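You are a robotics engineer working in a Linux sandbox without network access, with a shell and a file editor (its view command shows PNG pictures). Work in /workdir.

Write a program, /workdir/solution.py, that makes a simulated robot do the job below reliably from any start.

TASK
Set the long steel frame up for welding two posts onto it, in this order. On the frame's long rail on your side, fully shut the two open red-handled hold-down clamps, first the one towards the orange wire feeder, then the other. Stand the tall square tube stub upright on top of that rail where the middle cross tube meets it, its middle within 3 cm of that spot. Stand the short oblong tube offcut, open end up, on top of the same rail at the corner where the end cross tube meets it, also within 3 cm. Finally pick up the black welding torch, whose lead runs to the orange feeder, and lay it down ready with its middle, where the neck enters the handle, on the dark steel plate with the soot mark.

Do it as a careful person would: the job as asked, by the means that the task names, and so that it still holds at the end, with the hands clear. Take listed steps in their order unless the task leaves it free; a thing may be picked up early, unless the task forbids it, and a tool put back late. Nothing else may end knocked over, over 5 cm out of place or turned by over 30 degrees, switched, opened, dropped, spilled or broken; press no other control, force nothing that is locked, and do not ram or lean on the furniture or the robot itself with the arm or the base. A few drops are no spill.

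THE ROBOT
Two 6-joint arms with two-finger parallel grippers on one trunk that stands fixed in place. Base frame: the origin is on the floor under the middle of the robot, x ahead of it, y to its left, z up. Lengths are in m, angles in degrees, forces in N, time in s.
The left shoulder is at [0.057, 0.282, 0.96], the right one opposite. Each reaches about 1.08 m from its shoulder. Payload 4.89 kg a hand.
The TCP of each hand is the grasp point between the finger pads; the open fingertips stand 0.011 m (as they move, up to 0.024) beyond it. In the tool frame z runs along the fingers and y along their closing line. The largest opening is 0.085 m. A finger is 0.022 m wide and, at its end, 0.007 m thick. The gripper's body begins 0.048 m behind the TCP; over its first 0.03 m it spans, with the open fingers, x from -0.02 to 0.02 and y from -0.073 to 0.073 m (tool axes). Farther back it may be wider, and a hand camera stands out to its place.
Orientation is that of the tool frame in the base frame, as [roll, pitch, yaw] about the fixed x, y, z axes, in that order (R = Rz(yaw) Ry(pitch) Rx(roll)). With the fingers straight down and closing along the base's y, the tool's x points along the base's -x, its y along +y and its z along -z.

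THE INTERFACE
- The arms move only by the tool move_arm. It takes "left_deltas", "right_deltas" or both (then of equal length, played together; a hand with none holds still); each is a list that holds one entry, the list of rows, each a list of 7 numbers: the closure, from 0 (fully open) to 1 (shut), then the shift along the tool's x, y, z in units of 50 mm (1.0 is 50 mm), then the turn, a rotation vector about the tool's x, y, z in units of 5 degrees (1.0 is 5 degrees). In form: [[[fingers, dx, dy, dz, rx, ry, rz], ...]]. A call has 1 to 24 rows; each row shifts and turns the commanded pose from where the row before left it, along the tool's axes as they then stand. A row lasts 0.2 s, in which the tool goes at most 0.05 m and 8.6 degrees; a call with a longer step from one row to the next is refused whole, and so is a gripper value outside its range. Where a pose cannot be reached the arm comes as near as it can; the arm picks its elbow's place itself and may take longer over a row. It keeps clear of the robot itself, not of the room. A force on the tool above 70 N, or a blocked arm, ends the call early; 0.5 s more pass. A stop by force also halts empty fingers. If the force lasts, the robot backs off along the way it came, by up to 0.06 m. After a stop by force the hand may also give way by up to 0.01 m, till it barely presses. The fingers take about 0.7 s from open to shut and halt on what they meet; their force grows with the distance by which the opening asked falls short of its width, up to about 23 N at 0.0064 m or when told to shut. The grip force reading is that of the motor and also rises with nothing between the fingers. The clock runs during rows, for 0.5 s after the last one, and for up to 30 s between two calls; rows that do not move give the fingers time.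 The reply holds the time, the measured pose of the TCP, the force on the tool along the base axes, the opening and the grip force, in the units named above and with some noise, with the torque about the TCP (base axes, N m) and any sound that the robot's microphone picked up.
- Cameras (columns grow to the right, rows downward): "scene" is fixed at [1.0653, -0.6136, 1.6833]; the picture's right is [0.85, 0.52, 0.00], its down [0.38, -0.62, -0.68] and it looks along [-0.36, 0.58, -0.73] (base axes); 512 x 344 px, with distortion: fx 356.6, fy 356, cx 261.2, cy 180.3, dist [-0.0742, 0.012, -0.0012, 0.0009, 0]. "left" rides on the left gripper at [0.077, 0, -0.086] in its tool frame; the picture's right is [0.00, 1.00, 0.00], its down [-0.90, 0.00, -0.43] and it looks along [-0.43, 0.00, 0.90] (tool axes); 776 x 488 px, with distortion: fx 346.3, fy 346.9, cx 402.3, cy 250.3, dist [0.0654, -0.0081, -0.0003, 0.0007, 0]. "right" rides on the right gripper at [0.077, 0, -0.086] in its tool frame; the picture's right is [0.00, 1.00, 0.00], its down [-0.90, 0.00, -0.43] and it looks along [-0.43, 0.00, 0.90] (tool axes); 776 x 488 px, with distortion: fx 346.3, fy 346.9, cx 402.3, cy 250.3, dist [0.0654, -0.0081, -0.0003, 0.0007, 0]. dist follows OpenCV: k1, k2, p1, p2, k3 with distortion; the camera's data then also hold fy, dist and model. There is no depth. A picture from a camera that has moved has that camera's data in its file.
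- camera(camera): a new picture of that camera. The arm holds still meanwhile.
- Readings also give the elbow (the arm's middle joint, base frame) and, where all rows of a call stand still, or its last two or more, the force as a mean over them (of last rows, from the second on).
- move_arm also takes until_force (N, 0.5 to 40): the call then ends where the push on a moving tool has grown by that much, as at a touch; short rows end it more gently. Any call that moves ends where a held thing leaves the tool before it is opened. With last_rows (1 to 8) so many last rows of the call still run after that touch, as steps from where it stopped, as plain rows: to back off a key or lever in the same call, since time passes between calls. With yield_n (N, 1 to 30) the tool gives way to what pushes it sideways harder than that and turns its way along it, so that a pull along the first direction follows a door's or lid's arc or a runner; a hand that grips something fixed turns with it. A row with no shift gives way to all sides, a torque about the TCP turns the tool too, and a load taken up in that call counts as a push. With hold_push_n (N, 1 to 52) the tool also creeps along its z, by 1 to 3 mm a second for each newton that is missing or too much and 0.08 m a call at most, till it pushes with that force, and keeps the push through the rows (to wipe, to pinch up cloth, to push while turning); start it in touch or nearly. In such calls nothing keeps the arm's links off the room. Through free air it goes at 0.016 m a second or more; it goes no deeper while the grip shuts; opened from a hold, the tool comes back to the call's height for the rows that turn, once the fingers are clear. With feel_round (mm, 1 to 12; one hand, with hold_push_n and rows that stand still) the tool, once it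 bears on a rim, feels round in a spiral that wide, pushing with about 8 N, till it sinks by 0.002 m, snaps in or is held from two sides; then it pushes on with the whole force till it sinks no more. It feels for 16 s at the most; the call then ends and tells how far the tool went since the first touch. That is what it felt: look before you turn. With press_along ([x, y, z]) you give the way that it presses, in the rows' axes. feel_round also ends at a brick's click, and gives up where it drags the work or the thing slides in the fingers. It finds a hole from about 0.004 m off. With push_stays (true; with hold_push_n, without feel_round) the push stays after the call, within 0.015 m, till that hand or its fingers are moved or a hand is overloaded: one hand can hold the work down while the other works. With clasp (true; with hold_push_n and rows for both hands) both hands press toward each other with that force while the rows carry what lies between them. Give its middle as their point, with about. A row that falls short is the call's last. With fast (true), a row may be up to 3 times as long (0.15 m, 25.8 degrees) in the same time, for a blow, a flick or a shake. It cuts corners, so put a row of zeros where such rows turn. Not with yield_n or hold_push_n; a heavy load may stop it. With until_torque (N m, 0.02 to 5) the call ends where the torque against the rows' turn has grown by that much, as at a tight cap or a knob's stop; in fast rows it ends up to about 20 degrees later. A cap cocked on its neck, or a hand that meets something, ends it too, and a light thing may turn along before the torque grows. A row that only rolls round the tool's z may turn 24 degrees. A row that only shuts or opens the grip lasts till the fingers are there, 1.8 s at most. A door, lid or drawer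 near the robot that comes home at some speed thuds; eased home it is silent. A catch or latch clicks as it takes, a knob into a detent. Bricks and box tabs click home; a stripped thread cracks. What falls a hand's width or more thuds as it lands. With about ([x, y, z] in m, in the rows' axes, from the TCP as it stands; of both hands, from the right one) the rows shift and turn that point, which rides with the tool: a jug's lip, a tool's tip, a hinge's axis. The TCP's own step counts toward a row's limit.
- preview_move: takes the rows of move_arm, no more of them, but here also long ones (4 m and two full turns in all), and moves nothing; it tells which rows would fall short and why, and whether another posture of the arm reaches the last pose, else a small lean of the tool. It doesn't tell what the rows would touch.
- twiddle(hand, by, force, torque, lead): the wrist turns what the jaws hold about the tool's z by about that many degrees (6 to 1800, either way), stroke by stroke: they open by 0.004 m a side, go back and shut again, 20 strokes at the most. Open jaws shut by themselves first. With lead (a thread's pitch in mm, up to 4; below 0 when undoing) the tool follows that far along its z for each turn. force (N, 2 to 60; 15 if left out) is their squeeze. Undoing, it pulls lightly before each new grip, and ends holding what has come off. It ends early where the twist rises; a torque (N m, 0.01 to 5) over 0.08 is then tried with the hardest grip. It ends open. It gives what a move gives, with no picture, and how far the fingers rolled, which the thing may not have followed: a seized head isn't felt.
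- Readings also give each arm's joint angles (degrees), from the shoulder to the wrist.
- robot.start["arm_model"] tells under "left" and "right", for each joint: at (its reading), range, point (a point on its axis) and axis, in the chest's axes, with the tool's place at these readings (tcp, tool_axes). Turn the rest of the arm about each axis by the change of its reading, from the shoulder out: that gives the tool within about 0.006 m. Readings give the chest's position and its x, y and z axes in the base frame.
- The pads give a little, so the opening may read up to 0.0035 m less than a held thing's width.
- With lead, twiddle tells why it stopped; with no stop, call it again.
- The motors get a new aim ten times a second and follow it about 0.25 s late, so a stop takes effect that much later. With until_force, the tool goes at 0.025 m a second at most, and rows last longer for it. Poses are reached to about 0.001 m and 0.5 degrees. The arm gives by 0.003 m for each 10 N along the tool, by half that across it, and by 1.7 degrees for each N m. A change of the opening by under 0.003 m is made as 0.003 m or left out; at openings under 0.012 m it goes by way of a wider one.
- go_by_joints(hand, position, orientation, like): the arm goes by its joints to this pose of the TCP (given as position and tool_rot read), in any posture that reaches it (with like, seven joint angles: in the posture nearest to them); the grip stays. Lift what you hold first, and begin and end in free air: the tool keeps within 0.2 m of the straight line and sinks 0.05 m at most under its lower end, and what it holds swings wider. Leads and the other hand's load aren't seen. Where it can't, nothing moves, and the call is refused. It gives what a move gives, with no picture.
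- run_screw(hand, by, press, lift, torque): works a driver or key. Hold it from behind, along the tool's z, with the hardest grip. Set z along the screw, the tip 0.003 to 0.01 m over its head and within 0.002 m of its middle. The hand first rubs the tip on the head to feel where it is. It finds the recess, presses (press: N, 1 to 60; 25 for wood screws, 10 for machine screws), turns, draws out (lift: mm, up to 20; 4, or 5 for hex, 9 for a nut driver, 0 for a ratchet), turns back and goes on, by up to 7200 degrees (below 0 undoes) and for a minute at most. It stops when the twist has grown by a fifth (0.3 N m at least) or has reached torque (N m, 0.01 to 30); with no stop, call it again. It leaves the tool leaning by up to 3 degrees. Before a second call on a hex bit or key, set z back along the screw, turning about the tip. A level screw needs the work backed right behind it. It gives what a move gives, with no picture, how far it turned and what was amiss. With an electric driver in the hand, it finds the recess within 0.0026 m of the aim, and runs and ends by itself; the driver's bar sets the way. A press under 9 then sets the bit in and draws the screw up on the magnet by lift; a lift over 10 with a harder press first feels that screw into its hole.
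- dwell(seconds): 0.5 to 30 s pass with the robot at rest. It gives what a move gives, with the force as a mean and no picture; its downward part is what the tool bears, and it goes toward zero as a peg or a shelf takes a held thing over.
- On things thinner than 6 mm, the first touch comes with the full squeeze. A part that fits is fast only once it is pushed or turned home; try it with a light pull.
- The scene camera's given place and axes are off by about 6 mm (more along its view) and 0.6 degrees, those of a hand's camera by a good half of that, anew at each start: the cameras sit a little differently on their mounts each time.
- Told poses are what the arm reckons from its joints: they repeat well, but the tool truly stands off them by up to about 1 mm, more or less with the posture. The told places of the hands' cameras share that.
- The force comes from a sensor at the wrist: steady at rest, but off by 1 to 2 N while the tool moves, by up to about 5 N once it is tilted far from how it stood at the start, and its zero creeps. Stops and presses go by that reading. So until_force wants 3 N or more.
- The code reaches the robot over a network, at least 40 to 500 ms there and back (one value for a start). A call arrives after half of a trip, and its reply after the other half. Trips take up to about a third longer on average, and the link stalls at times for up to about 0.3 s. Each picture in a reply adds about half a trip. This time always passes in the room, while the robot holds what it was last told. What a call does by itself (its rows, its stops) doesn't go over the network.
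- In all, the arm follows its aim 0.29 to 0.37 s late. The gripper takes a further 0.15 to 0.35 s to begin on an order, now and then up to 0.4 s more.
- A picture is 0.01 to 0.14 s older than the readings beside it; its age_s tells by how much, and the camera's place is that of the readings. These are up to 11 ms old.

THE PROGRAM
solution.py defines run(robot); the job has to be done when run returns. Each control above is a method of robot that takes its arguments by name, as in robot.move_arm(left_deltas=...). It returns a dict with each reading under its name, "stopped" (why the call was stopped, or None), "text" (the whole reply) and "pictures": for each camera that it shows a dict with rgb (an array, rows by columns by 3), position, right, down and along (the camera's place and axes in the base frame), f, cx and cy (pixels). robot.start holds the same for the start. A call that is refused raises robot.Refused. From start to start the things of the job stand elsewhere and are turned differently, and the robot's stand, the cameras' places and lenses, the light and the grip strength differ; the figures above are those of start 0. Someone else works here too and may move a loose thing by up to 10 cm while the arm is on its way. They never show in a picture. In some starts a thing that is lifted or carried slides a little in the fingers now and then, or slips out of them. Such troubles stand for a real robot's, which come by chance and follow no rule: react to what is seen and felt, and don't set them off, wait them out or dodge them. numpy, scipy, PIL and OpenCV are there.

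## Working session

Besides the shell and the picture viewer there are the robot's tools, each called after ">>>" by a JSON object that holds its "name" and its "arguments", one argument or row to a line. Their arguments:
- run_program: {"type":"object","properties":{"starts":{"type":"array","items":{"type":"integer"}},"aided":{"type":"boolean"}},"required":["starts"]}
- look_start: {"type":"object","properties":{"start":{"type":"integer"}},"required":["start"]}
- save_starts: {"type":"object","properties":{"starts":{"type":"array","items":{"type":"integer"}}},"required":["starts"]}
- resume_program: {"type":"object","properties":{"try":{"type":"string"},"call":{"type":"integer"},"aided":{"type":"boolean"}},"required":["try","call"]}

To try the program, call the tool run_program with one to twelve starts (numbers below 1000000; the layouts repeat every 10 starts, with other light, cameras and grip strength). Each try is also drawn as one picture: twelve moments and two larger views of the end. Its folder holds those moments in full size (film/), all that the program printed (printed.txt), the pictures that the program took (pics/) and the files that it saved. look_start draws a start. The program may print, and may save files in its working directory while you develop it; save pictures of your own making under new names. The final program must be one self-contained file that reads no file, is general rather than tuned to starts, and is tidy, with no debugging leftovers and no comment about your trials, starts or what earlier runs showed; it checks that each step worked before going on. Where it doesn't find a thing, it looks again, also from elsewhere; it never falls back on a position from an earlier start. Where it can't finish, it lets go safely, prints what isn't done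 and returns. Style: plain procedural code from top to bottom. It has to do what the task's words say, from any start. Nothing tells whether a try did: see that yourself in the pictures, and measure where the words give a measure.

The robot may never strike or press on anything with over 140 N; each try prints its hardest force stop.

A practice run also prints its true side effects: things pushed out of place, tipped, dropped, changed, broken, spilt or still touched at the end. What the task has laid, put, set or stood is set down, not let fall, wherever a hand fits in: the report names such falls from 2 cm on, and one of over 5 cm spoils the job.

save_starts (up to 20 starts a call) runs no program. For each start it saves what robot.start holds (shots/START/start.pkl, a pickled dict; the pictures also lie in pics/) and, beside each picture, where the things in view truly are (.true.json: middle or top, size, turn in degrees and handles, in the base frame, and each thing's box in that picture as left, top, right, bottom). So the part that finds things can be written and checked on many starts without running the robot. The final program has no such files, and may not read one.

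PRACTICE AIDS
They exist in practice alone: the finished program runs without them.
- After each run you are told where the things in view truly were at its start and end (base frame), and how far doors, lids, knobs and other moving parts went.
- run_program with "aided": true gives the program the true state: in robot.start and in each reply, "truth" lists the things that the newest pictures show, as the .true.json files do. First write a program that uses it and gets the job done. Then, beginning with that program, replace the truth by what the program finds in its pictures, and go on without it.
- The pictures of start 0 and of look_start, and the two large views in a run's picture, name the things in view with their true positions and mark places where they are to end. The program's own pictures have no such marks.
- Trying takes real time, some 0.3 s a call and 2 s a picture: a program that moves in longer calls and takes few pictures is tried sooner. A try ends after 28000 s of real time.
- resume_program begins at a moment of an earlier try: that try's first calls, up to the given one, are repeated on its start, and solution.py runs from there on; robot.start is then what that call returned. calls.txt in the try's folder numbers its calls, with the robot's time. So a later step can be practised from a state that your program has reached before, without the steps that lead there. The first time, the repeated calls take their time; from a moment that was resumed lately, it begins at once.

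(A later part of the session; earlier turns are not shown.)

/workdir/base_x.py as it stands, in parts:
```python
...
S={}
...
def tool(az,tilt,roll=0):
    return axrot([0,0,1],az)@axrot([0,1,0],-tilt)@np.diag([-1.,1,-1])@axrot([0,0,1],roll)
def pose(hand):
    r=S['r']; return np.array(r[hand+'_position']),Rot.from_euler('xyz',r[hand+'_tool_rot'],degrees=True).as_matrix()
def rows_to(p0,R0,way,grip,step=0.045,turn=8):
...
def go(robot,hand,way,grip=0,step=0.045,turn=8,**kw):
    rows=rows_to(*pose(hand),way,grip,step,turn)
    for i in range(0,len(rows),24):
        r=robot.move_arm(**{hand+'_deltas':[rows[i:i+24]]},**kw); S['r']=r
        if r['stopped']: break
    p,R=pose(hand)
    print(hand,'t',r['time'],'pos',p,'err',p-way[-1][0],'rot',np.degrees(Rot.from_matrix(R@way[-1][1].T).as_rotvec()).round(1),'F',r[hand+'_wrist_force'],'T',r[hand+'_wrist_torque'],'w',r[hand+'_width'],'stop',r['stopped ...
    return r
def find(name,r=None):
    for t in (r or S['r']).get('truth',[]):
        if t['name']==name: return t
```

View /workdir/v/a.png

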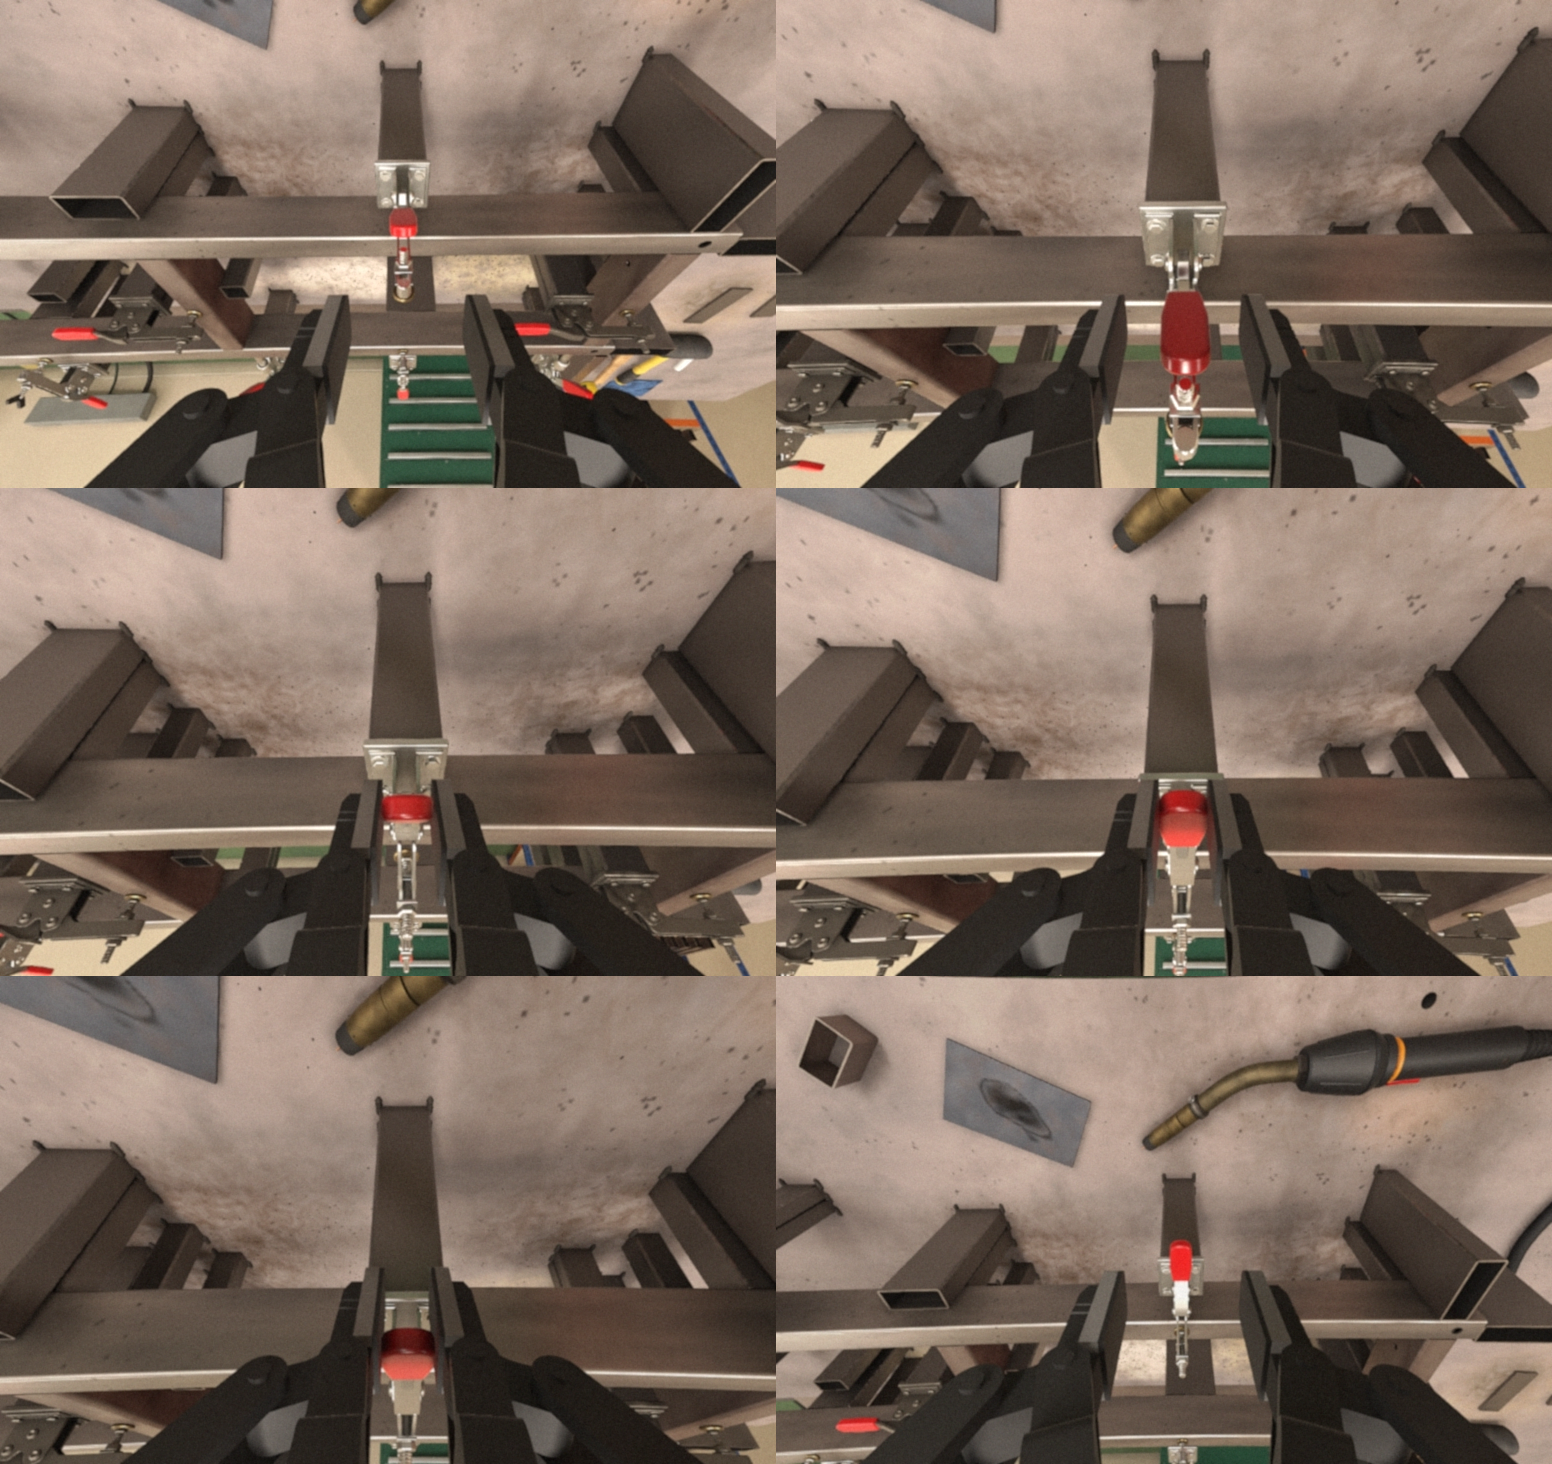

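```bash
cd /workdir; python3 - <<'E'
s=open('base_x.py').read()
s=s.replace("rows=rows_to(*pose(hand),way,grip,step,turn)","rows=rows_to(*(S.get(hand) or pose(hand)),way,grip,step,turn); S[hand]=(np.array(way[-1][0],float),way[-1][1])")
s=s.replace("if r['stopped']: break","if r['stopped']:\n            S[hand]=None; break")
s=s.replace("list(r['pictures'])","{k:v for k,v in r.items() if not k.startswith(('left','right','chest','time','text','truth','pict','stopped'))},[l for l in r['text'].split('\\n') if not l.startswith(('left','right','chest','time'))]")
s+='''
def grip(robot,hand,g):
    r=robot.move_arm(**{hand+'_deltas':[[[g,0,0,0,0,0,0]]]}); S['r']=r; print('grip',g,r[hand+'_width'],r[hand+'_grip_force'],r[hand+'_wrist_force']); return r
'''
open('base_x.py','w').write(s)
E
cat base_x.py > solution.py; cat >> solution.py <<'E'
def clamp(robot,hand,name,mode):
    piv=np.array(find(name,robot.start)['pivot'])
    def at(a,r=0.055): 
        t=np.radians(a+7); return piv+r*np.array([-np.cos(t),0,np.sin(t)])
    R=tool(0,20); z=R[:,2]
    tip=0.008
    go(robot,hand,[(at(62)-z*0.12,R)],grip=0.5)
    go(robot,hand,[(at(62)-z*tip,R)],grip=0.5,step=0.03)
    grip(robot,hand,1)
    for a in [50,38,26,14]:
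        r=go(robot,hand,[(at(a)-z*tip,R)],grip=1)
        print('    ',a,(find(name) or {}).get('now'))
    grip(robot,hand,0.6)
    c=piv+[-0.05,0,0.010]-z*0.024-R[:,0]*0.008
    go(robot,hand,[(c+[0,0,0.03],R)],grip=0.6)
    grip(robot,hand,1)
    if mode==0:
      for h in [0.014,0.010,0.007,0.004,0.002,0,-0.002,-0.004,-0.006,-0.008,-0.010,-0.012]:
        r=go(robot,hand,[(c+[0,0,h],R)],grip=1)
        print('    ',h,(find(name) or {}).get('now'))
        if r[hand+'_wrist_force'][2]>50: break
    else:
        r=go(robot,hand,[(c+[0,0,-0.02],R)],grip=1,step=0.004,until_force=40)
        print('    ',(find(name) or {}).get('now'),r['text'])
    robot.camera(camera=hand)
    go(robot,hand,[(c+[0,0,0.03],R),(c+[-0.08,0,0.15],tool(0,10))],grip=1)
    c=robot.camera(camera=hand); print('   now',(find(name,c) or {}).get('now'))
def run(robot):
    S['r']=robot.start
    clamp(robot,'left','plain rail near clamp',0)
    clamp(robot,'right','plain rail far clamp',1)
E
```

```text
(no output)
```

>>> {"name": "run_program", "arguments": {
  "starts": [0],
  "aided": true
}}

```text
start 0: the program ran to its end; ended at 47 s after 39 calls; force stops 0; side effects: none; picture: runs/005_start0/film.png
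truly, at the start (base frame, m): plain rail near clamp middle [0.807, 0.197, 0.984], turned to 62.0 degrees (shut 0.0, open 62.0); plain rail far clamp middle [0.811, -0.284, 0.984], turned to 62.0 degrees (shut 0.0, open 62.0); square tube stub middle [0.653, -0.445, 0.8], turned 85.0 degrees; part-welded steel frame middle [0.999, -0.256, 0.91], turned 180.0 degrees; tube offcut middle [0.656, -0.139, 0.777], turned -135.0 degrees; black welding torch middle [0.707, 0.364, 0.773], turned 44.0 degrees; wide test plate middle [0.716, 0.01, 0.762], turned -115.0 degrees; plain rail near clamp bar middle [0.837, 0.197, 0.996], turned to 90.0 degrees (shut 0.0, open 90.0); plain rail far clamp bar middle [0.84, -0.284, 0.996], turned to 90.0 degrees (shut 0.0, open 90.0); used gas nozzle middle [0.74, 0.179, 0.774], turned 44.0 degrees
truly, at the end (base frame, m): plain rail near clamp middle [0.788, 0.197, 0.965], turned to 6.6 degrees (shut 0.0, open 62.0); plain rail far clamp middle [0.791, -0.284, 0.962], turned to -0.0 degrees (shut 0.0, open 62.0); square tube stub middle [0.653, -0.445, 0.8], turned 85.0 degrees; part-welded steel frame middle [0.999, -0.256, 0.91], turned 180.0 degrees; tube offcut middle [0.656, -0.139, 0.777], turned -135.0 degrees; black welding torch middle [0.707, 0.364, 0.773], turned 44.0 degrees; wide test plate middle [0.716, 0.01, 0.762], turned -115.0 degrees; plain rail far clamp bar middle [0.879, -0.284, 0.962], turned to 0.0 degrees (shut 0.0, open 90.0); plain rail near clamp bar middle [0.875, 0.197, 0.962], turned to 0.1 degrees (shut 0.0, open 90.0); used gas nozzle middle [0.74, 0.179, 0.774], turned 44.0 degrees; cross tube clamp middle [1.012, -0.159, 0.962], turned to -0.0 degrees (shut 0.0, open 62.0); end tube clamp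 middle [1.02, 0.361, 0.962], turned to -0.0 degrees (shut 0.0, open 62.0); cross tube clamp bar middle [1.012, -0.07, 0.962], turned to 0.0 degrees (shut 0.0, open 90.0); black welding torch trigger middle [0.688, 0.436, 0.775], slid to -0.0 (shut 0.0, open 0.004)
truly, parts that move: plain rail near clamp turns from 0 (shut) to 62 (open) degrees: 62 at the start, 5.3 to 62 on the way, 6.6 at the end; plain rail far clamp turns from 0 (shut) to 62 (open) degrees: 62 at the start, -0 to 62 on the way, -0 at the end; plain rail near clamp bar turns from 0 (shut) to 90 (open) degrees: 90 at the start, -0.1 to 90 on the way, 0.1 at the end; plain rail far clamp bar turns from 0 (shut) to 90 (open) degrees: 90 at the start, 0 to 90 on the way, 0 at the end; end tube clamp turns from 0 (shut) to 62 (open) degrees: -0 at the start, -0 to -0 on the way, -0 at the end; end tube clamp bar turns from 0 (shut) to 90 (open) degrees: 0 at the start, 0 to 0 on the way, 0 at the end; cross tube clamp bar turns from 0 (shut) to 90 (open) degrees: 0 at the start, 0 to 0 on the way, 0 at the end; drilled rail near clamp bar turns from 0 (shut) to 90 (open) degrees: 0 at the start, 0 to 0 on the way, 0 at the end
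pos [ 0.7872 -0.2844  1.0104] err [ 0.0009 -0.0004  0.0008] rot [-0.1 -0.2  0.2] F [3.9, -0.4, 0.6] T [-0.01, 0.02, 0.16] w 0.0177 stop None {} []
     50 48.0
right t 35.0 pos [ 0.7778 -0.2841  1.0028] err [ 0.0004 -0.0001  0.0004] rot [-0.1 -0.2  0.3] F [5.7, 0.1, 0.6] T [-0.07, 0.07, 0.17] w 0.0177 stop None {} []
     38 31.5
right t 36.0 pos [ 0.7718 -0.2842  0.9942] err [ 0.0017 -0.0002  0.0007] rot [-0.1 -0.3  0.2] F [8.4, 0.3, -0.4] T [-0.04, -0.01, 0.16] w 0.0177 stop None {} []
     26 16.9
right t 36.9 pos [ 0.7683 -0.2842  0.9869] err [ 0.0034 -0.0002  0.0037] rot [-0.2 -0.9  0.1] F [15.9, -0.4, 3.2] T [-0.01, -0.3, 0.18] w 0.0177 stop None {} []
     14 6.3
grip 0.6 0.0345 0.0 [0.8, -0.2, -0.8]
right t 39.9 pos [ 0.768  -0.2838  1.0214] err [-0.0003  0.0002  0.0001] rot [-0.1 -0.3  0.2] F [0.9, 0.3, 0.0] T [-0.05, 0.12, -0.01] w 0.0345 stop None {} []
grip 1 0.0 16.6 [0.8, 0.2, -0.3]
right t 44.9 pos [ 0.7681 -0.2838  0.9931] err [-0.0002  0.0002  0.0218] rot [-0.1 -0.2  0.2] F [-0.2, 1.4, 2.4] T [-0.12, 0.16, -0.03] w 0.0 stop stopped in row 13 (right hand): the force on the tool changed by as much as was asked; the commanded pose now lies on the row's line, as far along as the tool got {} ["stopped in row 13 (right hand): the force on the tool changed by as much as was asked; the commanded pose now lies on the row's line, as far along as the tool got"]
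     -0.0 time: 44.9
left_position: [0.6843, 0.1972, 1.1417]
left_tool_rot: [-180.0, 10.1, -179.9]
left_wrist_force: [0.7, 0.8, -0.7]
left_wrist_torque: [-0.1, 0.09, -0.01]
left_width: 0.0
left_grip_force: 17.1
left_joint angles: [8.5, 16.2, 0.0, 74.7, 100.8, 91.5, 8.5]
left_elbow: [0.176, 0.396, 1.368]
right_position: [0.7681, -0.2838, 0.9931]
right_tool_rot: [-179.9, 20.2, -179.8]
right_wrist_force: [-0.2, 1.4, 2.4]
right_wrist_torque: [-0.12, 0.16, -0.03]
right_width: 0.0
right_grip_force: 13.3
right_joint angles: [0.2, 24.2, 0.0, 90.2, 134.7, 90.0, -0.1]
right_elbow: [0.2339, -0.4119, 1.348]
right joints allow a turn about the tool's z of: [170.0, -170.0]
chest position: [-0.0003, -0.0001, 0.96]
chest axes: [[1.0, 0.0, 0.0001], [0.0, 1.0, 0.0], [-0.0001, 0.0, 1.0]]
stopped in row 13 (right hand): the force on the tool changed by as much as was asked; the commanded pose now lies on the row's line, as far along as the tool got
right t 46.9 pos [ 0.6889 -0.2846  1.14  ] err [ 0.0006 -0.0006 -0.0013] rot [ 0.1  0.2 -0.3] F [0.8, -0.1, -0.7] T [0.01, 0.1, 0.0] w 0.0 stop None {} []
   now -0.0
```

```bash
cd /workdir; cat runs/005_start0/printed.txt | cut -c1-220 | head -60
```

```text
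left t 2.0 pos [0.7538 0.197  1.1207] err [-0.0004  0.      0.0006] rot [-0.2  0.3  0.1] F [0.5, 0.3, 0.5] T [-0.05, 0.09, 0.01] w 0.0423 stop None {} []
left t 3.5 pos [0.7925 0.1971 1.0154] err [-0.0001  0.0001  0.0005] rot [-0.3  0.1  0.1] F [0.2, -0.2, 0.6] T [0.01, 0.07, 0.05] w 0.0423 stop None {} []
grip 1 0.0177 22.5 [0.0, -0.6, 0.6]
left t 6.1 pos [0.783  0.1969 1.0106] err [ 0.0007 -0.0001  0.001 ] rot [-0.3 -0.3  0.5] F [3.5, -1.5, 0.9] T [0.03, -0.03, 0.18] w 0.0177 stop None {} []
     50 47.9
left t 7.0 pos [0.774  0.1969 1.003 ] err [ 0.0006 -0.0001  0.0006] rot [-0.2 -0.3  0.5] F [3.8, -0.8, 1.9] T [-0.01, 0.01, 0.23] w 0.0177 stop None {} []
     38 31.8
left t 8.0 pos [0.767 0.197 0.994] err [0.0009 0.     0.0005] rot [-0.3 -0.4  0.5] F [7.4, -1.9, 0.4] T [0.02, -0.01, 0.19] w 0.0177 stop None {} []
     26 16.6
left t 9.0 pos [0.7641 0.1971 0.987 ] err [0.0032 0.0001 0.0038] rot [-0.4 -0.7  0.5] F [11.7, -1.9, 4.3] T [-0.03, -0.13, 0.2] w 0.0177 stop None {} []
     14 6.3
grip 0.6 0.0345 0.0 [1.1, 0.0, -0.2]
left t 11.7 pos [0.7646 0.1972 1.0214] err [0.0003 0.0002 0.0001] rot [-0.3 -0.1 -0. ] F [0.2, 0.1, -0.9] T [-0.02, -0.03, 0.01] w 0.0345 stop None {} []
grip 1 0.0 16.7 [0.0, 0.1, -0.8]
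left t 14.2 pos [0.7649 0.1971 1.0065] err [0.0006 0.0001 0.0012] rot [-0.3 -0.1 -0. ] F [0.8, 0.2, 0.4] T [-0.03, 0.13, 0.02] w 0.0 stop None {} []
     0.014 6.5
left t 15.2 pos [0.7646 0.1971 1.0012] err [ 0.0003  0.0001 -0.0001] rot [-0.3 -0.  -0. ] F [-0.1, -0.1, 0.1] T [0.01, 0.0, 0.05] w 0.0 stop None {} []
     0.01 6.5
left t 16.2 pos [0.7648 0.1972 0.9986] err [0.0005 0.0002 0.0003] rot [-0.3 -0.1 -0. ] F [0.2, 0.0, 1.6] T [0.0, 0.08, 0.04] w 0.0 stop None {} []
     0.007 6.5
left t 17.1 pos [0.7647 0.1972 0.9985] err [0.0004 0.0002 0.0032] rot [-0.3 -0.2 -0. ] F [-0.3, 0.1, 6.3] T [0.01, 0.09, 0.04] w 0.0 stop None {} []
     0.004 6.4
left t 18.1 pos [0.7646 0.1972 0.9983] err [0.0003 0.0002 0.005 ] rot [-0.3 -0.3 -0. ] F [-0.6, 0.5, 9.7] T [0.0, 0.09, 0.04] w 0.0 stop None {} []
     0.002 6.3
left t 19.1 pos [0.7645 0.1972 0.9982] err [0.0002 0.0002 0.0069] rot [-0.3 -0.4 -0. ] F [-0.6, 0.3, 13.4] T [0.04, 0.15, 0.04] w 0.0 stop None {} []
     0 6.1
left t 20.1 pos [0.7645 0.1972 0.9981] err [0.0002 0.0002 0.0088] rot [-0.3 -0.5 -0. ] F [-0.9, 0.7, 17.0] T [0.01, 0.16, 0.02] w 0.0 stop None {} []
     -0.002 6.0
left t 21.0 pos [0.7641 0.1972 0.998 ] err [-0.0002  0.0002  0.0107] rot [-0.3 -0.5 -0. ] F [-1.1, 0.9, 18.6] T [-0.01, 0.12, 0.03] w 0.0 stop None {} []
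     -0.004 6.0
left t 22.0 pos [0.764  0.1972 0.9978] err [-0.0003  0.0002  0.0125] rot [-0.3 -0.6 -0. ] F [-1.2, 0.7, 22.3] T [0.02, 0.17, 0.05] w 0.0 stop None {} []
     -0.006 5.8
left t 22.9 pos [0.764  0.1972 0.9977] err [-0.0003  0.0002  0.0144] rot [-0.2 -0.6  0. ] F [-1.3, 1.1, 25.6] T [-0.01, 0.18, 0.01] w 0.0 stop None {} []
     -0.008 5.7
left t 23.9 pos [0.7639 0.1972 0.9975] err [-0.0004  0.0002  0.0162] rot [-0.2 -0.7  0. ] F [-1.8, 1.0, 28.9] T [0.05, 0.2, 0.03] w 0.0 stop None {} []
     -0.01 5.5
left t 24.9 pos [0.7639 0.1972 0.9973] err [-0.0004  0.0002  0.018 ] rot [-0.2 -0.7  0. ] F [-2.3, 1.2, 32.4] T [0.06, 0.2, 0.05] w 0.0 stop None {} []
     -0.012 5.3
left t 27.0 pos [0.6843 0.197  1.1414] err [-0.      0.      0.0001] rot [-0.   0.   0.1] F [1.4, 0.5, -1.0] T [-0.05, 0.17, 0.0] w 0.0 stop None {} []
   now 6.5
right t 29.3 pos [ 0.7584 -0.2839  1.1198] err [ 0.0002  0.0001 -0.0003] rot [ 0.   0.4 -0.1] F [1.0, 0.2, 0.0] T [-0.05, 0.15, 0.0] w 0.0428 stop None {} []
right t 30.8 pos [ 0.7964 -0.2841  1.015 ] err [-0.0002 -0.0001  0.0001] rot [-0.1  0.2 -0. ] F [0.9, 0.6, 0.4] T [-0.09, 0.15, -0.02] w 0.0428 stop None {} []
grip 1 0.0177 23.3 [0.5, -0.1, 1.1]
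right t 34.0 pos [ 0.7872 -0.2844  1.0104] err [ 0.0009 -0.0004  0.0008] rot [-0.1 -0.2  0.2] F [3.9, -0.4, 0.6] T [-0.01, 0.02, 0.16] w 0.0177 stop None {} []
     50 48.0
right t 35.0 pos [ 0.7778 -0.2841  1.0028] err [ 0.0004 -0.0001  0.0004] rot [-0.1 -0.2  0.3] F [5.7, 0.1, 0.6] T [-0.07, 0.07, 0.17] w 0.0177 stop None {} []
     38 31.5
right t 36.0 pos [ 0.7718 -0.2842  0.9942] err [ 0.0017 -0.0002  0.0007] rot [-0.1 -0.3  0.2] F [8.4, 0.3, -0.4] T [-0.04, -0.01, 0.16] w 0.0177 stop None {} []
     26 16.9
right t 36.9 pos [ 0.7683 -0.2842  0.9869] err [ 0.0034 -0.0002  0.0037] rot [-0.2 -0.9  0.1] F [15.9, -0.4, 3.2] T [-0.01, -0.3, 0.18] w 0.0177 stop None {} []
     14 6.3
grip 0.6 0.0345 0.0 [0.8, -0.2, -0.8]
right t 39.9 pos [ 0.768  -0.2838  1.0214] err [-0.0003  0.0002  0.0001] rot [-0.1 -0.3  0.2] F [0.9, 0.3, 0.0] T [-0.05, 0.12, -0.01] w 0.0345 stop None {} []
grip 1 0.0 16.6 [0.8, 0.2, -0.3]
right t 44.9 pos [ 0.7681 -0.2838  0.9931] err [-0.0002  0.0002  0.0218] rot [-0.1 -0.2  0.2] F [-0.2, 1.4, 2.4] T [-0.12, 0.16, -0.03] w 0.0 stop stopped in row 13 (right hand): the force on the tool changed by as much 
     -0.0 time: 44.9
left_position: [0.6843, 0.1972, 1.1417]
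left_tool_rot: [-180.0, 10.1, -179.9]
left_wrist_force: [0.7, 0.8, -0.7]
left_wrist_torque: [-0.1, 0.09, -0.01]
```

```bash
cd /workdir; cat base_x.py > solution.py; cat >> solution.py <<'E'
T={}
def upd(r):
    for t in r.get('truth',[]): T[t['name']]=t
def see(robot,c,name=None):
    r=robot.camera(camera=c); upd(r)
    if name: 
        t=find(name,r); print('   SEE',name,t and {k:t[k] for k in t if k in('centre','yaw','tilt','now')})
def clamp(robot,hand,name):
    go(robot,hand,[([0.68,0.22 if hand=='left' else -0.28,1.2],tool(0,10))]); see(robot,hand)
    piv=np.array(T[name]['pivot'])
    def at(a,r=0.055): 
        t=np.radians(a+7); return piv+r*np.array([-np.cos(t),0,np.sin(t)])
    R=tool(0,20); z=R[:,2]
    go(robot,hand,[(at(62)-z*0.12,R),(at(62)-z*0.008,R)],grip=0.5)
    grip(robot,hand,1)
    go(robot,hand,[(at(a)-z*0.008,R) for a in [50,38,28,20]],grip=1)
    grip(robot,hand,0.6)
    c=piv+[-0.052,0,0.010]-z*0.024-R[:,0]*0.008
    go(robot,hand,[(c+[0,0,0.022],R)],grip=0.6)
    grip(robot,hand,1)
    go(robot,hand,[(c+[0,0,-0.02],R)],grip=1,step=0.004,until_force=6)
    p,_=pose(hand)
    go(robot,hand,[(p+[0,0,-0.027],R)],grip=1,step=0.005)
    go(robot,hand,[(c+[0,0,0.03],R),(c+[-0.08,0,0.15],tool(0,10))],grip=1)
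    see(robot,hand,name)
def wrap(a,m): return (a+m/2)%m-m/2
def carry(robot,hand,name,az,tilt,h,goal,g0):
    t=T[name]; R=tool(az,tilt); z=R[:,2]; p=np.array(t['centre']); p[2]=0.76+h
    go(robot,hand,[(p-z*0.08+[0,0,0.2],R),(p-z*0.08,R)],grip=g0); see(robot,hand,name)
    p[:2]=T[name]['centre'][:2]
    go(robot,hand,[(p-z*0.08,R),(p,R)],grip=g0,step=0.02); see(robot,hand,name)
    grip(robot,hand,1)
    go(robot,hand,[(p+[0,0,0.03],R)],grip=1,step=0.02); see(robot,hand,name)
    x=goal[0]-0.2
    R2=tool(0,tilt); g=np.array(goal)+[0,0,h]
    go(robot,hand,[([min(x,p[0]),p[1],p[2]+0.08],R),([x,p[1],1.03+h],R),([x,g[1],1.03+h],R2),(g+[0,0,0.03],R2)],grip=1,step=0.035); see(robot,hand,name)
    go(robot,hand,[(g+[0,0,-0.01],R2)],grip=1,step=0.003,until_force=4); see(robot,hand,name)
    grip(robot,hand,g0)
    p,_=pose(hand)
    go(robot,hand,[(p-R2[:,2]*0.08,R2)],grip=g0,step=0.02); see(robot,hand,name)
    go(robot,hand,[([0.6,0.3 if hand=='left' else -0.35,1.2],tool(0,0))],grip=0)
def run(robot):
    S['r']=robot.start; upd(robot.start)
    clamp(robot,'left','plain rail near clamp')
    go(robot,'left',[([0.6,0.3,1.2],tool(0,0))]); see(robot,'left')
    clamp(robot,'right','plain rail far clamp')
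    go(robot,'right',[([0.65,-0.4,1.15],tool(0,0))]); see(robot,'right')
    f=np.array(T['part-welded steel frame']['centre'])
    t=T['square tube stub']
    carry(robot,'right','square tube stub',wrap(t['yaw'],90),45,0.065,[f[0]-0.105,f[1]+0.206,0.94],0.25)
    go(robot,'right',[([0.45,-0.5,1.2],tool(0,0))])
    go(robot,'left',[([0.62,0.0,1.1],tool(0,0))]); see(robot,'left')
    t=T['tube offcut']
    az=wrap(t['yaw']+40,90)-40
    carry(robot,'left','tube offcut',az,32,0.030,[f[0]-0.105,f[1]+0.722,0.94],0)
    name='black welding torch'
    see(robot,'left',name)
    b=np.array(T[name]['centre']); pl=np.array(T['wide test plate']['centre'])
    p=b+[-0.035,0.012,0]; p[2]=0.792
    R=tool(-87,10)
    go(robot,'left',[(p+[0,0,0.15],R)]); see(robot,'left',name)
    go(robot,'left',[(p,R)],step=0.02); see(robot,'left',name)
    grip(robot,'left',1)
    go(robot,'left',[(p+[0,0,0.02],R)],grip=1,step=0.01); see(robot,'left',name)
    go(robot,'left',[(p+[0,0,0.04],R)],grip=1,step=0.01); see(robot,'left',name); see(robot,'scene',name)
    q=pl+[-0.02,0.04,0]; q[2]=0.796
    for k in (0.33,0.66,1):
        go(robot,'left',[(p+(q-p)*k+[0,0,0.04],R)],grip=1,step=0.02); see(robot,'left',name)
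    see(robot,'scene',name)
    for h in (0.02,0.01,0.005,0,-0.003):
        go(robot,'left',[(q+[0,0,h],R)],grip=1,step=0.005)
    grip(robot,'left',0)
    go(robot,'left',[(q+[0,0,0.15],R)],step=0.02); see(robot,'left',name)
    go(robot,'left',[([0.6,0.1,1.2],tool(0,0))]); see(robot,'left',name); see(robot,'scene',name)
E
```

```text
(no output)
```

>>> {"name": "run_program", "arguments": {
  "starts": [0],
  "aided": true
}}

```text
start 0: the program ran to its end; ended at 127 s after 92 calls; force stops 1, the hardest at 70 N; side effects: none; picture: runs/006_start0/film.png
truly, at the start (base frame, m): plain rail near clamp middle [0.807, 0.197, 0.984], turned to 62.0 degrees (shut 0.0, open 62.0); plain rail far clamp middle [0.811, -0.284, 0.984], turned to 62.0 degrees (shut 0.0, open 62.0); square tube stub middle [0.653, -0.445, 0.8], turned 85.0 degrees; part-welded steel frame middle [0.999, -0.256, 0.91], turned 180.0 degrees; tube offcut middle [0.656, -0.139, 0.777], turned -135.0 degrees; black welding torch middle [0.707, 0.364, 0.773], turned 44.0 degrees; wide test plate middle [0.716, 0.01, 0.762], turned -115.0 degrees; plain rail near clamp bar middle [0.837, 0.197, 0.996], turned to 90.0 degrees (shut 0.0, open 90.0); plain rail far clamp bar middle [0.84, -0.284, 0.996], turned to 90.0 degrees (shut 0.0, open 90.0); used gas nozzle middle [0.74, 0.179, 0.774], turned 44.0 degrees
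truly, at the end (base frame, m): plain rail near clamp middle [0.787, 0.197, 0.962], turned to -0.0 degrees (shut 0.0, open 62.0); plain rail far clamp middle [0.791, -0.284, 0.962], turned to -0.0 degrees (shut 0.0, open 62.0); square tube stub middle [0.893, -0.05, 0.98], turned 90.0 degrees; part-welded steel frame middle [0.999, -0.256, 0.91], turned 180.0 degrees; tube offcut middle [0.895, 0.467, 0.957], turned -90.0 degrees; black welding torch middle [0.737, 0.038, 0.772], turned 45.0 degrees; wide test plate middle [0.716, 0.01, 0.762], turned -115.0 degrees; plain rail near clamp bar middle [0.875, 0.197, 0.962], turned to 0.0 degrees (shut 0.0, open 90.0)
truly, parts that move: plain rail near clamp turns from 0 (shut) to 62 (open) degrees: 62 at the start, -0 to 62 on the way, -0 at the end; plain rail far clamp turns from 0 (shut) to 62 (open) degrees: 62 at the start, -0 to 62 on the way, -0 at the end; plain rail near clamp bar turns from 0 (shut) to 90 (open) degrees: 90 at the start, 0 to 90 on the way, 0 at the end; plain rail far clamp bar turns from 0 (shut) to 90 (open) degrees: 90 at the start, 0 to 90 on the way, 0 at the end; end tube clamp turns from 0 (shut) to 62 (open) degrees: -0 at the start, -0 to -0 on the way, -0 at the end; end tube clamp bar turns from 0 (shut) to 90 (open) degrees: 0 at the start, 0 to 0 on the way, 0 at the end; cross tube clamp bar turns from 0 (shut) to 90 (open) degrees: 0 at the start, 0 to 0 on the way, 0 at the end; black welding torch trigger slides from 0 (shut) to 4 (open) mm: -0 at the start, -0 to -0 on the way, -0 at the end
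stops so far': '1, the hardest at 70 N'} ['stops so far: 1, the hardest at 70 N']
   SEE black welding torch {'centre': [0.728, 0.149, 0.815], 'yaw': 43.0, 'tilt': 100}
left t 112.1 pos [0.6974 0.0503 0.8349] err [ 0.0014  0.0003 -0.0011] rot [ 0.1  0.1 -0. ] F [1.0, 1.4, -9.7] T [-0.26, 0.12, -0.11] w 0.058 stop None {'stops so far': '1, the hardest at 70 N'} ['stops so far: 1, the hardest at 70 N']
   SEE black welding torch {'centre': [0.736, 0.038, 0.817], 'yaw': 43.0, 'tilt': 100}
   SEE black welding torch {'centre': [0.736, 0.038, 0.817], 'yaw': 43.0, 'tilt': 100}
left t 114.2 pos [0.697  0.0499 0.8148] err [ 0.001  -0.0001 -0.0012] rot [0.2 0.1 0.1] F [0.6, 1.2, -9.0] T [-0.23, 0.09, -0.06] w 0.058 stop None {'stops so far': '1, the hardest at 70 N'} ['stops so far: 1, the hardest at 70 N']
left t 115.6 pos [0.6968 0.0505 0.8053] err [ 0.0008  0.0005 -0.0007] rot [0.3 0.1 0.1] F [0.6, 0.2, -8.9] T [-0.06, 0.09, -0.06] w 0.058 stop None {'stops so far': '1, the hardest at 70 N'} ['stops so far: 1, the hardest at 70 N']
left t 116.8 pos [0.6968 0.0502 0.8001] err [ 0.0008  0.0002 -0.0009] rot [0.5 0.1 0.1] F [-0.1, -0.3, -8.3] T [0.11, 0.01, -0.02] w 0.058 stop None {'stops so far': '1, the hardest at 70 N'} ['stops so far: 1, the hardest at 70 N']
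left t 117.9 pos [0.6971 0.0499 0.796 ] err [ 0.0011 -0.0001  0.    ] rot [0.4 0.1 0.1] F [0.5, -0.1, -6.2] T [0.04, 0.09, -0.05] w 0.058 stop None {'stops so far': '1, the hardest at 70 N'} ['stops so far: 1, the hardest at 70 N']
left t 118.9 pos [0.6971 0.0499 0.796 ] err [ 0.0011 -0.0001  0.003 ] rot [0.4 0.1 0.1] F [-0.4, 0.4, 1.6] T [0.06, 0.12, -0.04] w 0.058 stop None {'stops so far': '1, the hardest at 70 N'} ['stops so far: 1, the hardest at 70 N']
grip 0 0.0849 0.0 [-0.2, 0.1, 0.0]
left t 123.7 pos [0.6971 0.0493 0.9444] err [ 0.0011 -0.0007 -0.0016] rot [0.4 0.1 0.1] F [1.0, 0.4, -0.9] T [-0.08, 0.15, -0.03] w 0.0849 stop None {'stops so far': '1, the hardest at 70 N'} ['stops so far: 1, the hardest at 70 N']
   SEE black welding torch {'centre': [0.737, 0.038, 0.772], 'yaw': 45.0, 'tilt': 106}
left t 126.8 pos [0.6016 0.0989 1.1988] err [ 0.0016 -0.0011 -0.0012] rot [0.3 0.2 0.1] F [-0.1, -0.3, 0.0] T [0.05, 0.01, -0.02] w 0.0849 stop None {'stops so far': '1, the hardest at 70 N'} ['stops so far: 1, the hardest at 70 N']
   SEE black welding torch {'centre': [0.737, 0.038, 0.772], 'yaw': 45.0, 'tilt': 106}
   SEE black welding torch {'centre': [0.737, 0.038, 0.772], 'yaw': 45.0, 'tilt': 106}
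```

```bash
cd /workdir; cat runs/006_start0/printed.txt | sed -e 's/stop None {} \[\]//' -e 's/rot \[[^]]*\]//' | cut -c1-150 
```

```text
left t 1.7 pos [0.6803 0.2203 1.1998] err [ 0.0003  0.0003 -0.0002]  F [0.4, -0.2, -0.3] T [0.02, 0.05, 0.01] w 0.0851 
left t 3.8 pos [0.7919 0.1969 1.0152] err [-0.0007 -0.0001  0.0003]  F [0.6, -0.3, 0.0] T [0.02, 0.1, 0.04] w 0.0423 
grip 1 0.0177 23.2 [-0.7, -1.5, -0.2]
left t 7.0 pos [0.7653 0.1969 0.99  ] err [ 0.002  -0.0001  0.0015]  F [6.4, -3.0, 0.5] T [-0.01, -0.2, 0.18] w 0.0177 
grip 0.6 0.0345 0.1 [-0.3, 0.2, 0.0]
left t 9.7 pos [0.7614 0.1975 1.0136] err [-0.0009  0.0005  0.0003]  F [0.8, -0.5, -0.3] T [0.04, 0.09, 0.06] w 0.0345 
grip 1 0.0 16.8 [0.6, -1.0, -0.7]
left t 13.2 pos [0.7619 0.197  0.999 ] err [-0.0004  0.      0.0277]  F [2.0, -0.2, 1.3] T [-0.02, 0.18, 0.02] w 0.0 stop stopped in row 7 (left hand)
left t 15.2 pos [0.7609 0.1972 0.9925] err [-0.001   0.0002  0.0205]  F [-0.9, -0.6, 2.5] T [0.02, 0.04, 0.05] w 0.0 stop stopped in row 6 (left hand)
left t 17.0 pos [0.6823 0.1971 1.1398] err [-0.      0.0001 -0.0015]  F [0.8, -0.3, -0.8] T [0.03, 0.11, 0.01] w 0.0 stop None {'stops so far': '1, th
   SEE plain rail near clamp {'centre': [0.787, 0.197, 0.962], 'now': -0.0}
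left t 18.7 pos [0.5995 0.2993 1.1993] err [-0.0005 -0.0007 -0.0007]  F [0.8, -0.2, 0.1] T [0.02, 0.11, -0.01] w 0.0851 stop None {'stops so far': '1,
right t 20.3 pos [ 0.6802 -0.2801  1.2005] err [ 0.0002 -0.0001  0.0005]  F [0.2, 0.4, -0.3] T [-0.08, 0.02, -0.02] w 0.0851 stop None {'stops so far'
right t 22.4 pos [ 0.7965 -0.2843  1.0148] err [-0.0001 -0.0003 -0.0001]  F [1.0, -0.1, 0.7] T [0.0, 0.16, 0.03] w 0.0423 stop None {'stops so far': '
grip 1 0.0177 22.8 [1.8, 0.5, 0.1]
right t 26.2 pos [ 0.7695 -0.2841  0.9896] err [ 0.0022 -0.0001  0.0011]  F [10.0, 0.9, -0.2] T [0.02, -0.07, 0.17] w 0.0177 stop None {'stops so far'
grip 0.6 0.0345 0.1 [1.3, 0.3, -0.3]
right t 28.9 pos [ 0.766  -0.2846  1.0136] err [-0.0003 -0.0006  0.0003]  F [1.3, 0.6, -0.6] T [-0.1, 0.17, -0.03] w 0.0345 stop None {'stops so far':
grip 1 0.0 16.9 [1.2, 0.5, -0.8]
right t 32.3 pos [ 0.766  -0.2845  0.9994] err [-0.0003 -0.0005  0.0281]  F [1.2, 0.8, 1.5] T [-0.11, 0.16, -0.03] w 0.0 stop stopped in row 7 (right 
right t 34.2 pos [ 0.7647 -0.2842  0.9926] err [-0.0013  0.0003  0.0202]  F [-6.8, 0.3, 36.9] T [-0.09, 0.43, -0.02] w 0.0 stop None {'stops so far': 
right t 36.2 pos [ 0.6867 -0.2838  1.1409] err [ 0.0004  0.0002 -0.0004]  F [0.7, 0.5, -0.2] T [-0.06, 0.11, -0.02] w 0.0 stop None {'stops so far': '
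   SEE plain rail far clamp {'centre': [0.791, -0.284, 0.962], 'now': -0.0}
right t 37.7 pos [ 0.6504 -0.4001  1.1497] err [ 0.0004 -0.0001 -0.0003]  F [0.6, -0.4, 0.1] T [0.04, 0.11, -0.01] w 0.0851 stop None {'stops so far':
right t 40.9 pos [ 0.5977 -0.4409  0.8827] err [ 0.0011 -0.0008  0.0011]  F [1.2, 0.7, 0.2] T [-0.1, 0.18, -0.04] w 0.0639 stop None {'stops so far': 
   SEE square tube stub {'centre': [0.653, -0.445, 0.8], 'yaw': 85.0, 'tilt': 0}
right t 42.8 pos [ 0.6542 -0.4462  0.8255] err [ 0.0012 -0.0012  0.0005]  F [2.3, 0.9, 0.0] T [-0.12, 0.26, -0.07] w 0.0639 stop None {'stops so far':
   SEE square tube stub {'centre': [0.653, -0.445, 0.8], 'yaw': 85.0, 'tilt': 0}
grip 1 0.0299 22.8 [2.0, 1.1, 0.6]
right t 45.7 pos [ 0.6539 -0.4461  0.8553] err [ 0.0009 -0.0011  0.0003]  F [1.0, 0.6, -0.9] T [-0.1, 0.15, -0.06] w 0.0299 stop None {'stops so far':
   SEE square tube stub {'centre': [0.653, -0.446, 0.83], 'yaw': 85.0, 'tilt': 0}
right t 52.6 pos [ 0.8934 -0.0498  1.0345] err [-0.0006  0.0002 -0.0005]  F [1.9, 1.4, -1.3] T [-0.17, 0.2, -0.1] w 0.0299 stop None {'stops so far': 
   SEE square tube stub {'centre': [0.893, -0.05, 1.008], 'yaw': 89.0, 'tilt': 0}
right t 55.9 pos [ 0.8938 -0.0496  1.0058] err [-0.0002  0.0004  0.0108]  F [1.9, 0.9, 0.5] T [-0.08, 0.19, 0.0] w 0.0299 stop stopped in row 13 (righ
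   SEE square tube stub {'centre': [0.893, -0.05, 0.98], 'yaw': 89.0, 'tilt': 0}
grip 0.25 0.0637 0.0 [1.8, 0.6, 0.2]
right t 59.4 pos [ 0.837  -0.0494  1.0626] err [-0.0002  0.0003  0.0002]  F [1.9, 0.9, 0.2] T [-0.11, 0.25, -0.06] w 0.0637 stop None {'stops so far':
   SEE square tube stub {'centre': [0.893, -0.05, 0.98], 'yaw': 90.0, 'tilt': 0}
right t 62.4 pos [ 0.5994 -0.3486  1.2021] err [-0.0006  0.0014  0.0021]  F [0.1, -0.3, -0.5] T [0.04, 0.03, 0.01] w 0.0851 stop None {'stops so far':
right t 64.2 pos [ 0.4494 -0.4992  1.2024] err [-0.0006  0.0008  0.0024]  F [0.4, 0.7, 0.0] T [-0.1, 0.08, 0.0] w 0.0851 stop None {'stops so far': '1
left t 67.4 pos [0.6208 0.     1.0978] err [ 0.0008  0.     -0.0022]  F [-0.4, 0.7, -0.1] T [-0.08, -0.06, 0.0] w 0.0851 stop None {'stops so far': '1
left t 70.8 pos [ 0.6266 -0.1074  0.8559] err [ 0.0006  0.0016 -0.0019]  F [1.0, -0.8, -0.6] T [0.02, 0.09, 0.03] w 0.0851 stop None {'stops so far': 
   SEE tube offcut {'centre': [0.656, -0.139, 0.777], 'yaw': -135.0, 'tilt': 0}
left t 72.7 pos [ 0.6563 -0.1368  0.7874] err [ 0.0003  0.0022 -0.0026]  F [0.9, 0.0, -0.4] T [-0.05, 0.1, 0.0] w 0.0851 stop None {'stops so far': '1
   SEE tube offcut {'centre': [0.656, -0.139, 0.777], 'yaw': -135.0, 'tilt': 0}
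grip 1 0.0299 22.2 [1.3, -0.1, -0.5]
left t 76.7 pos [ 0.6564 -0.1374  0.8172] err [ 0.0004  0.0016 -0.0028]  F [0.7, -1.4, -1.6] T [0.08, 0.03, 0.04] w 0.0299 stop None {'stops so far': 
   SEE tube offcut {'centre': [0.657, -0.139, 0.808], 'yaw': -135.0, 'tilt': 0}
left t 84.8 pos [0.8941 0.4669 0.9997] err [ 0.0001  0.0009 -0.0003]  F [0.3, -0.1, -1.3] T [-0.01, 0.0, 0.05] w 0.0299 stop None {'stops so far': '1,
   SEE tube offcut {'centre': [0.895, 0.466, 0.989], 'yaw': -90.0, 'tilt': 0}
left t 88.5 pos [0.8937 0.4672 0.9674] err [-0.0003  0.0012  0.0074]  F [0.9, 0.0, 0.2] T [-0.04, 0.13, 0.02] w 0.0299 stop stopped in row 14 (left ha
   SEE tube offcut {'centre': [0.895, 0.467, 0.958], 'yaw': -90.0, 'tilt': 0}
grip 0 0.0851 0.0 [1.2, 0.1, -0.2]
left t 92.0 pos [0.8514 0.4667 1.0351] err [ 0.0001 -0.0005 -0.0001]  F [0.9, -0.9, -0.6] T [0.11, 0.09, 0.1] w 0.0849 stop None {'stops so far': '1, 
   SEE tube offcut {'centre': [0.895, 0.467, 0.957], 'yaw': -90.0, 'tilt': 0}
left t 94.5 pos [0.6008 0.2984 1.1998] err [ 0.0008 -0.0016 -0.0002]  F [-0.3, 0.7, -0.7] T [-0.08, -0.02, 0.01] w 0.0849 stop None {'stops so far': '
   SEE black welding torch {'centre': [0.707, 0.364, 0.773], 'yaw': 44.0, 'tilt': 103}
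left t 97.7 pos [0.6726 0.3753 0.9425] err [ 0.0006 -0.0007  0.0005]  F [0.0, -0.6, -0.7] T [0.07, 0.0, 0.0] w 0.0849 stop None {'stops so far': '1, t
   SEE black welding torch {'centre': [0.707, 0.364, 0.773], 'yaw': 44.0, 'tilt': 103}
left t 100.2 pos [0.6719 0.3757 0.7916] err [-0.0001 -0.0003 -0.0004]  F [-0.4, 0.7, -0.2] T [-0.11, -0.06, 0.01] w 0.0849 stop None {'stops so far': 
   SEE black welding torch {'centre': [0.707, 0.364, 0.773], 'yaw': 44.0, 'tilt': 103}
grip 1 0.058 22.6 [-3.2, -1.3, 0.3]
left t 104.0 pos [0.6719 0.3759 0.8117] err [-0.0001 -0.0001 -0.0003]  F [0.3, 0.4, -10.2] T [-0.21, 0.1, -0.01] w 0.058 stop None {'stops so far': '1
   SEE black welding torch {'centre': [0.71, 0.364, 0.793], 'yaw': 44.0, 'tilt': 103}
left t 105.5 pos [0.6719 0.3755 0.8324] err [-0.0001 -0.0005  0.0004]  F [0.7, 0.4, -10.0] T [-0.23, 0.16, -0.03] w 0.058 stop None {'stops so far': '
   SEE black welding torch {'centre': [0.711, 0.364, 0.813], 'yaw': 44.0, 'tilt': 103}
   SEE black welding torch {'centre': [0.711, 0.364, 0.813], 'yaw': 44.0, 'tilt': 103}
left t 107.8 pos [0.6802 0.2678 0.8325] err [ 0.0003 -0.0006 -0.0008]  F [0.3, 0.6, -9.8] T [-0.22, 0.05, -0.08] w 0.058 stop None {'stops so far': '1
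   SEE black welding torch {'centre': [0.719, 0.256, 0.814], 'yaw': 43.0, 'tilt': 101}
left t 110.0 pos [0.6889 0.161  0.8333] err [ 0.0011  0.0002 -0.0013]  F [0.6, 0.8, -9.8] T [-0.22, 0.06, -0.1] w 0.058 stop None {'stops so far': '1,
   SEE black welding torch {'centre': [0.728, 0.149, 0.815], 'yaw': 43.0, 'tilt': 100}
left t 112.1 pos [0.6974 0.0503 0.8349] err [ 0.0014  0.0003 -0.0011]  F [1.0, 1.4, -9.7] T [-0.26, 0.12, -0.11] w 0.058 stop None {'stops so far': '1
   SEE black welding torch {'centre': [0.736, 0.038, 0.817], 'yaw': 43.0, 'tilt': 100}
   SEE black welding torch {'centre': [0.736, 0.038, 0.817], 'yaw': 43.0, 'tilt': 100}
left t 114.2 pos [0.697  0.0499 0.8148] err [ 0.001  -0.0001 -0.0012]  F [0.6, 1.2, -9.0] T [-0.23, 0.09, -0.06] w 0.058 stop None {'stops so far': '1
left t 115.6 pos [0.6968 0.0505 0.8053] err [ 0.0008  0.0005 -0.0007]  F [0.6, 0.2, -8.9] T [-0.06, 0.09, -0.06] w 0.058 stop None {'stops so far': '1
left t 116.8 pos [0.6968 0.0502 0.8001] err [ 0.0008  0.0002 -0.0009]  F [-0.1, -0.3, -8.3] T [0.11, 0.01, -0.02] w 0.058 stop None {'stops so far': '
left t 117.9 pos [0.6971 0.0499 0.796 ] err [ 0.0011 -0.0001  0.    ]  F [0.5, -0.1, -6.2] T [0.04, 0.09, -0.05] w 0.058 stop None {'stops so far': '1
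left t 118.9 pos [0.6971 0.0499 0.796 ] err [ 0.0011 -0.0001  0.003 ]  F [-0.4, 0.4, 1.6] T [0.06, 0.12, -0.04] w 0.058 stop None {'stops so far': '1,
grip 0 0.0849 0.0 [-0.2, 0.1, 0.0]
left t 123.7 pos [0.6971 0.0493 0.9444] err [ 0.0011 -0.0007 -0.0016]  F [1.0, 0.4, -0.9] T [-0.08, 0.15, -0.03] w 0.0849 stop None {'stops so far': '
   SEE black welding torch {'centre': [0.737, 0.038, 0.772], 'yaw': 45.0, 'tilt': 106}
left t 126.8 pos [0.6016 0.0989 1.1988] err [ 0.0016 -0.0011 -0.0012]  F [-0.1, -0.3, 0.0] T [0.05, 0.01, -0.02] w 0.0849 stop None {'stops so far': '
   SEE black welding torch {'centre': [0.737, 0.038, 0.772], 'yaw': 45.0, 'tilt': 106}
   SEE black welding torch {'centre': [0.737, 0.038, 0.772], 'yaw': 45.0, 'tilt': 106}
```

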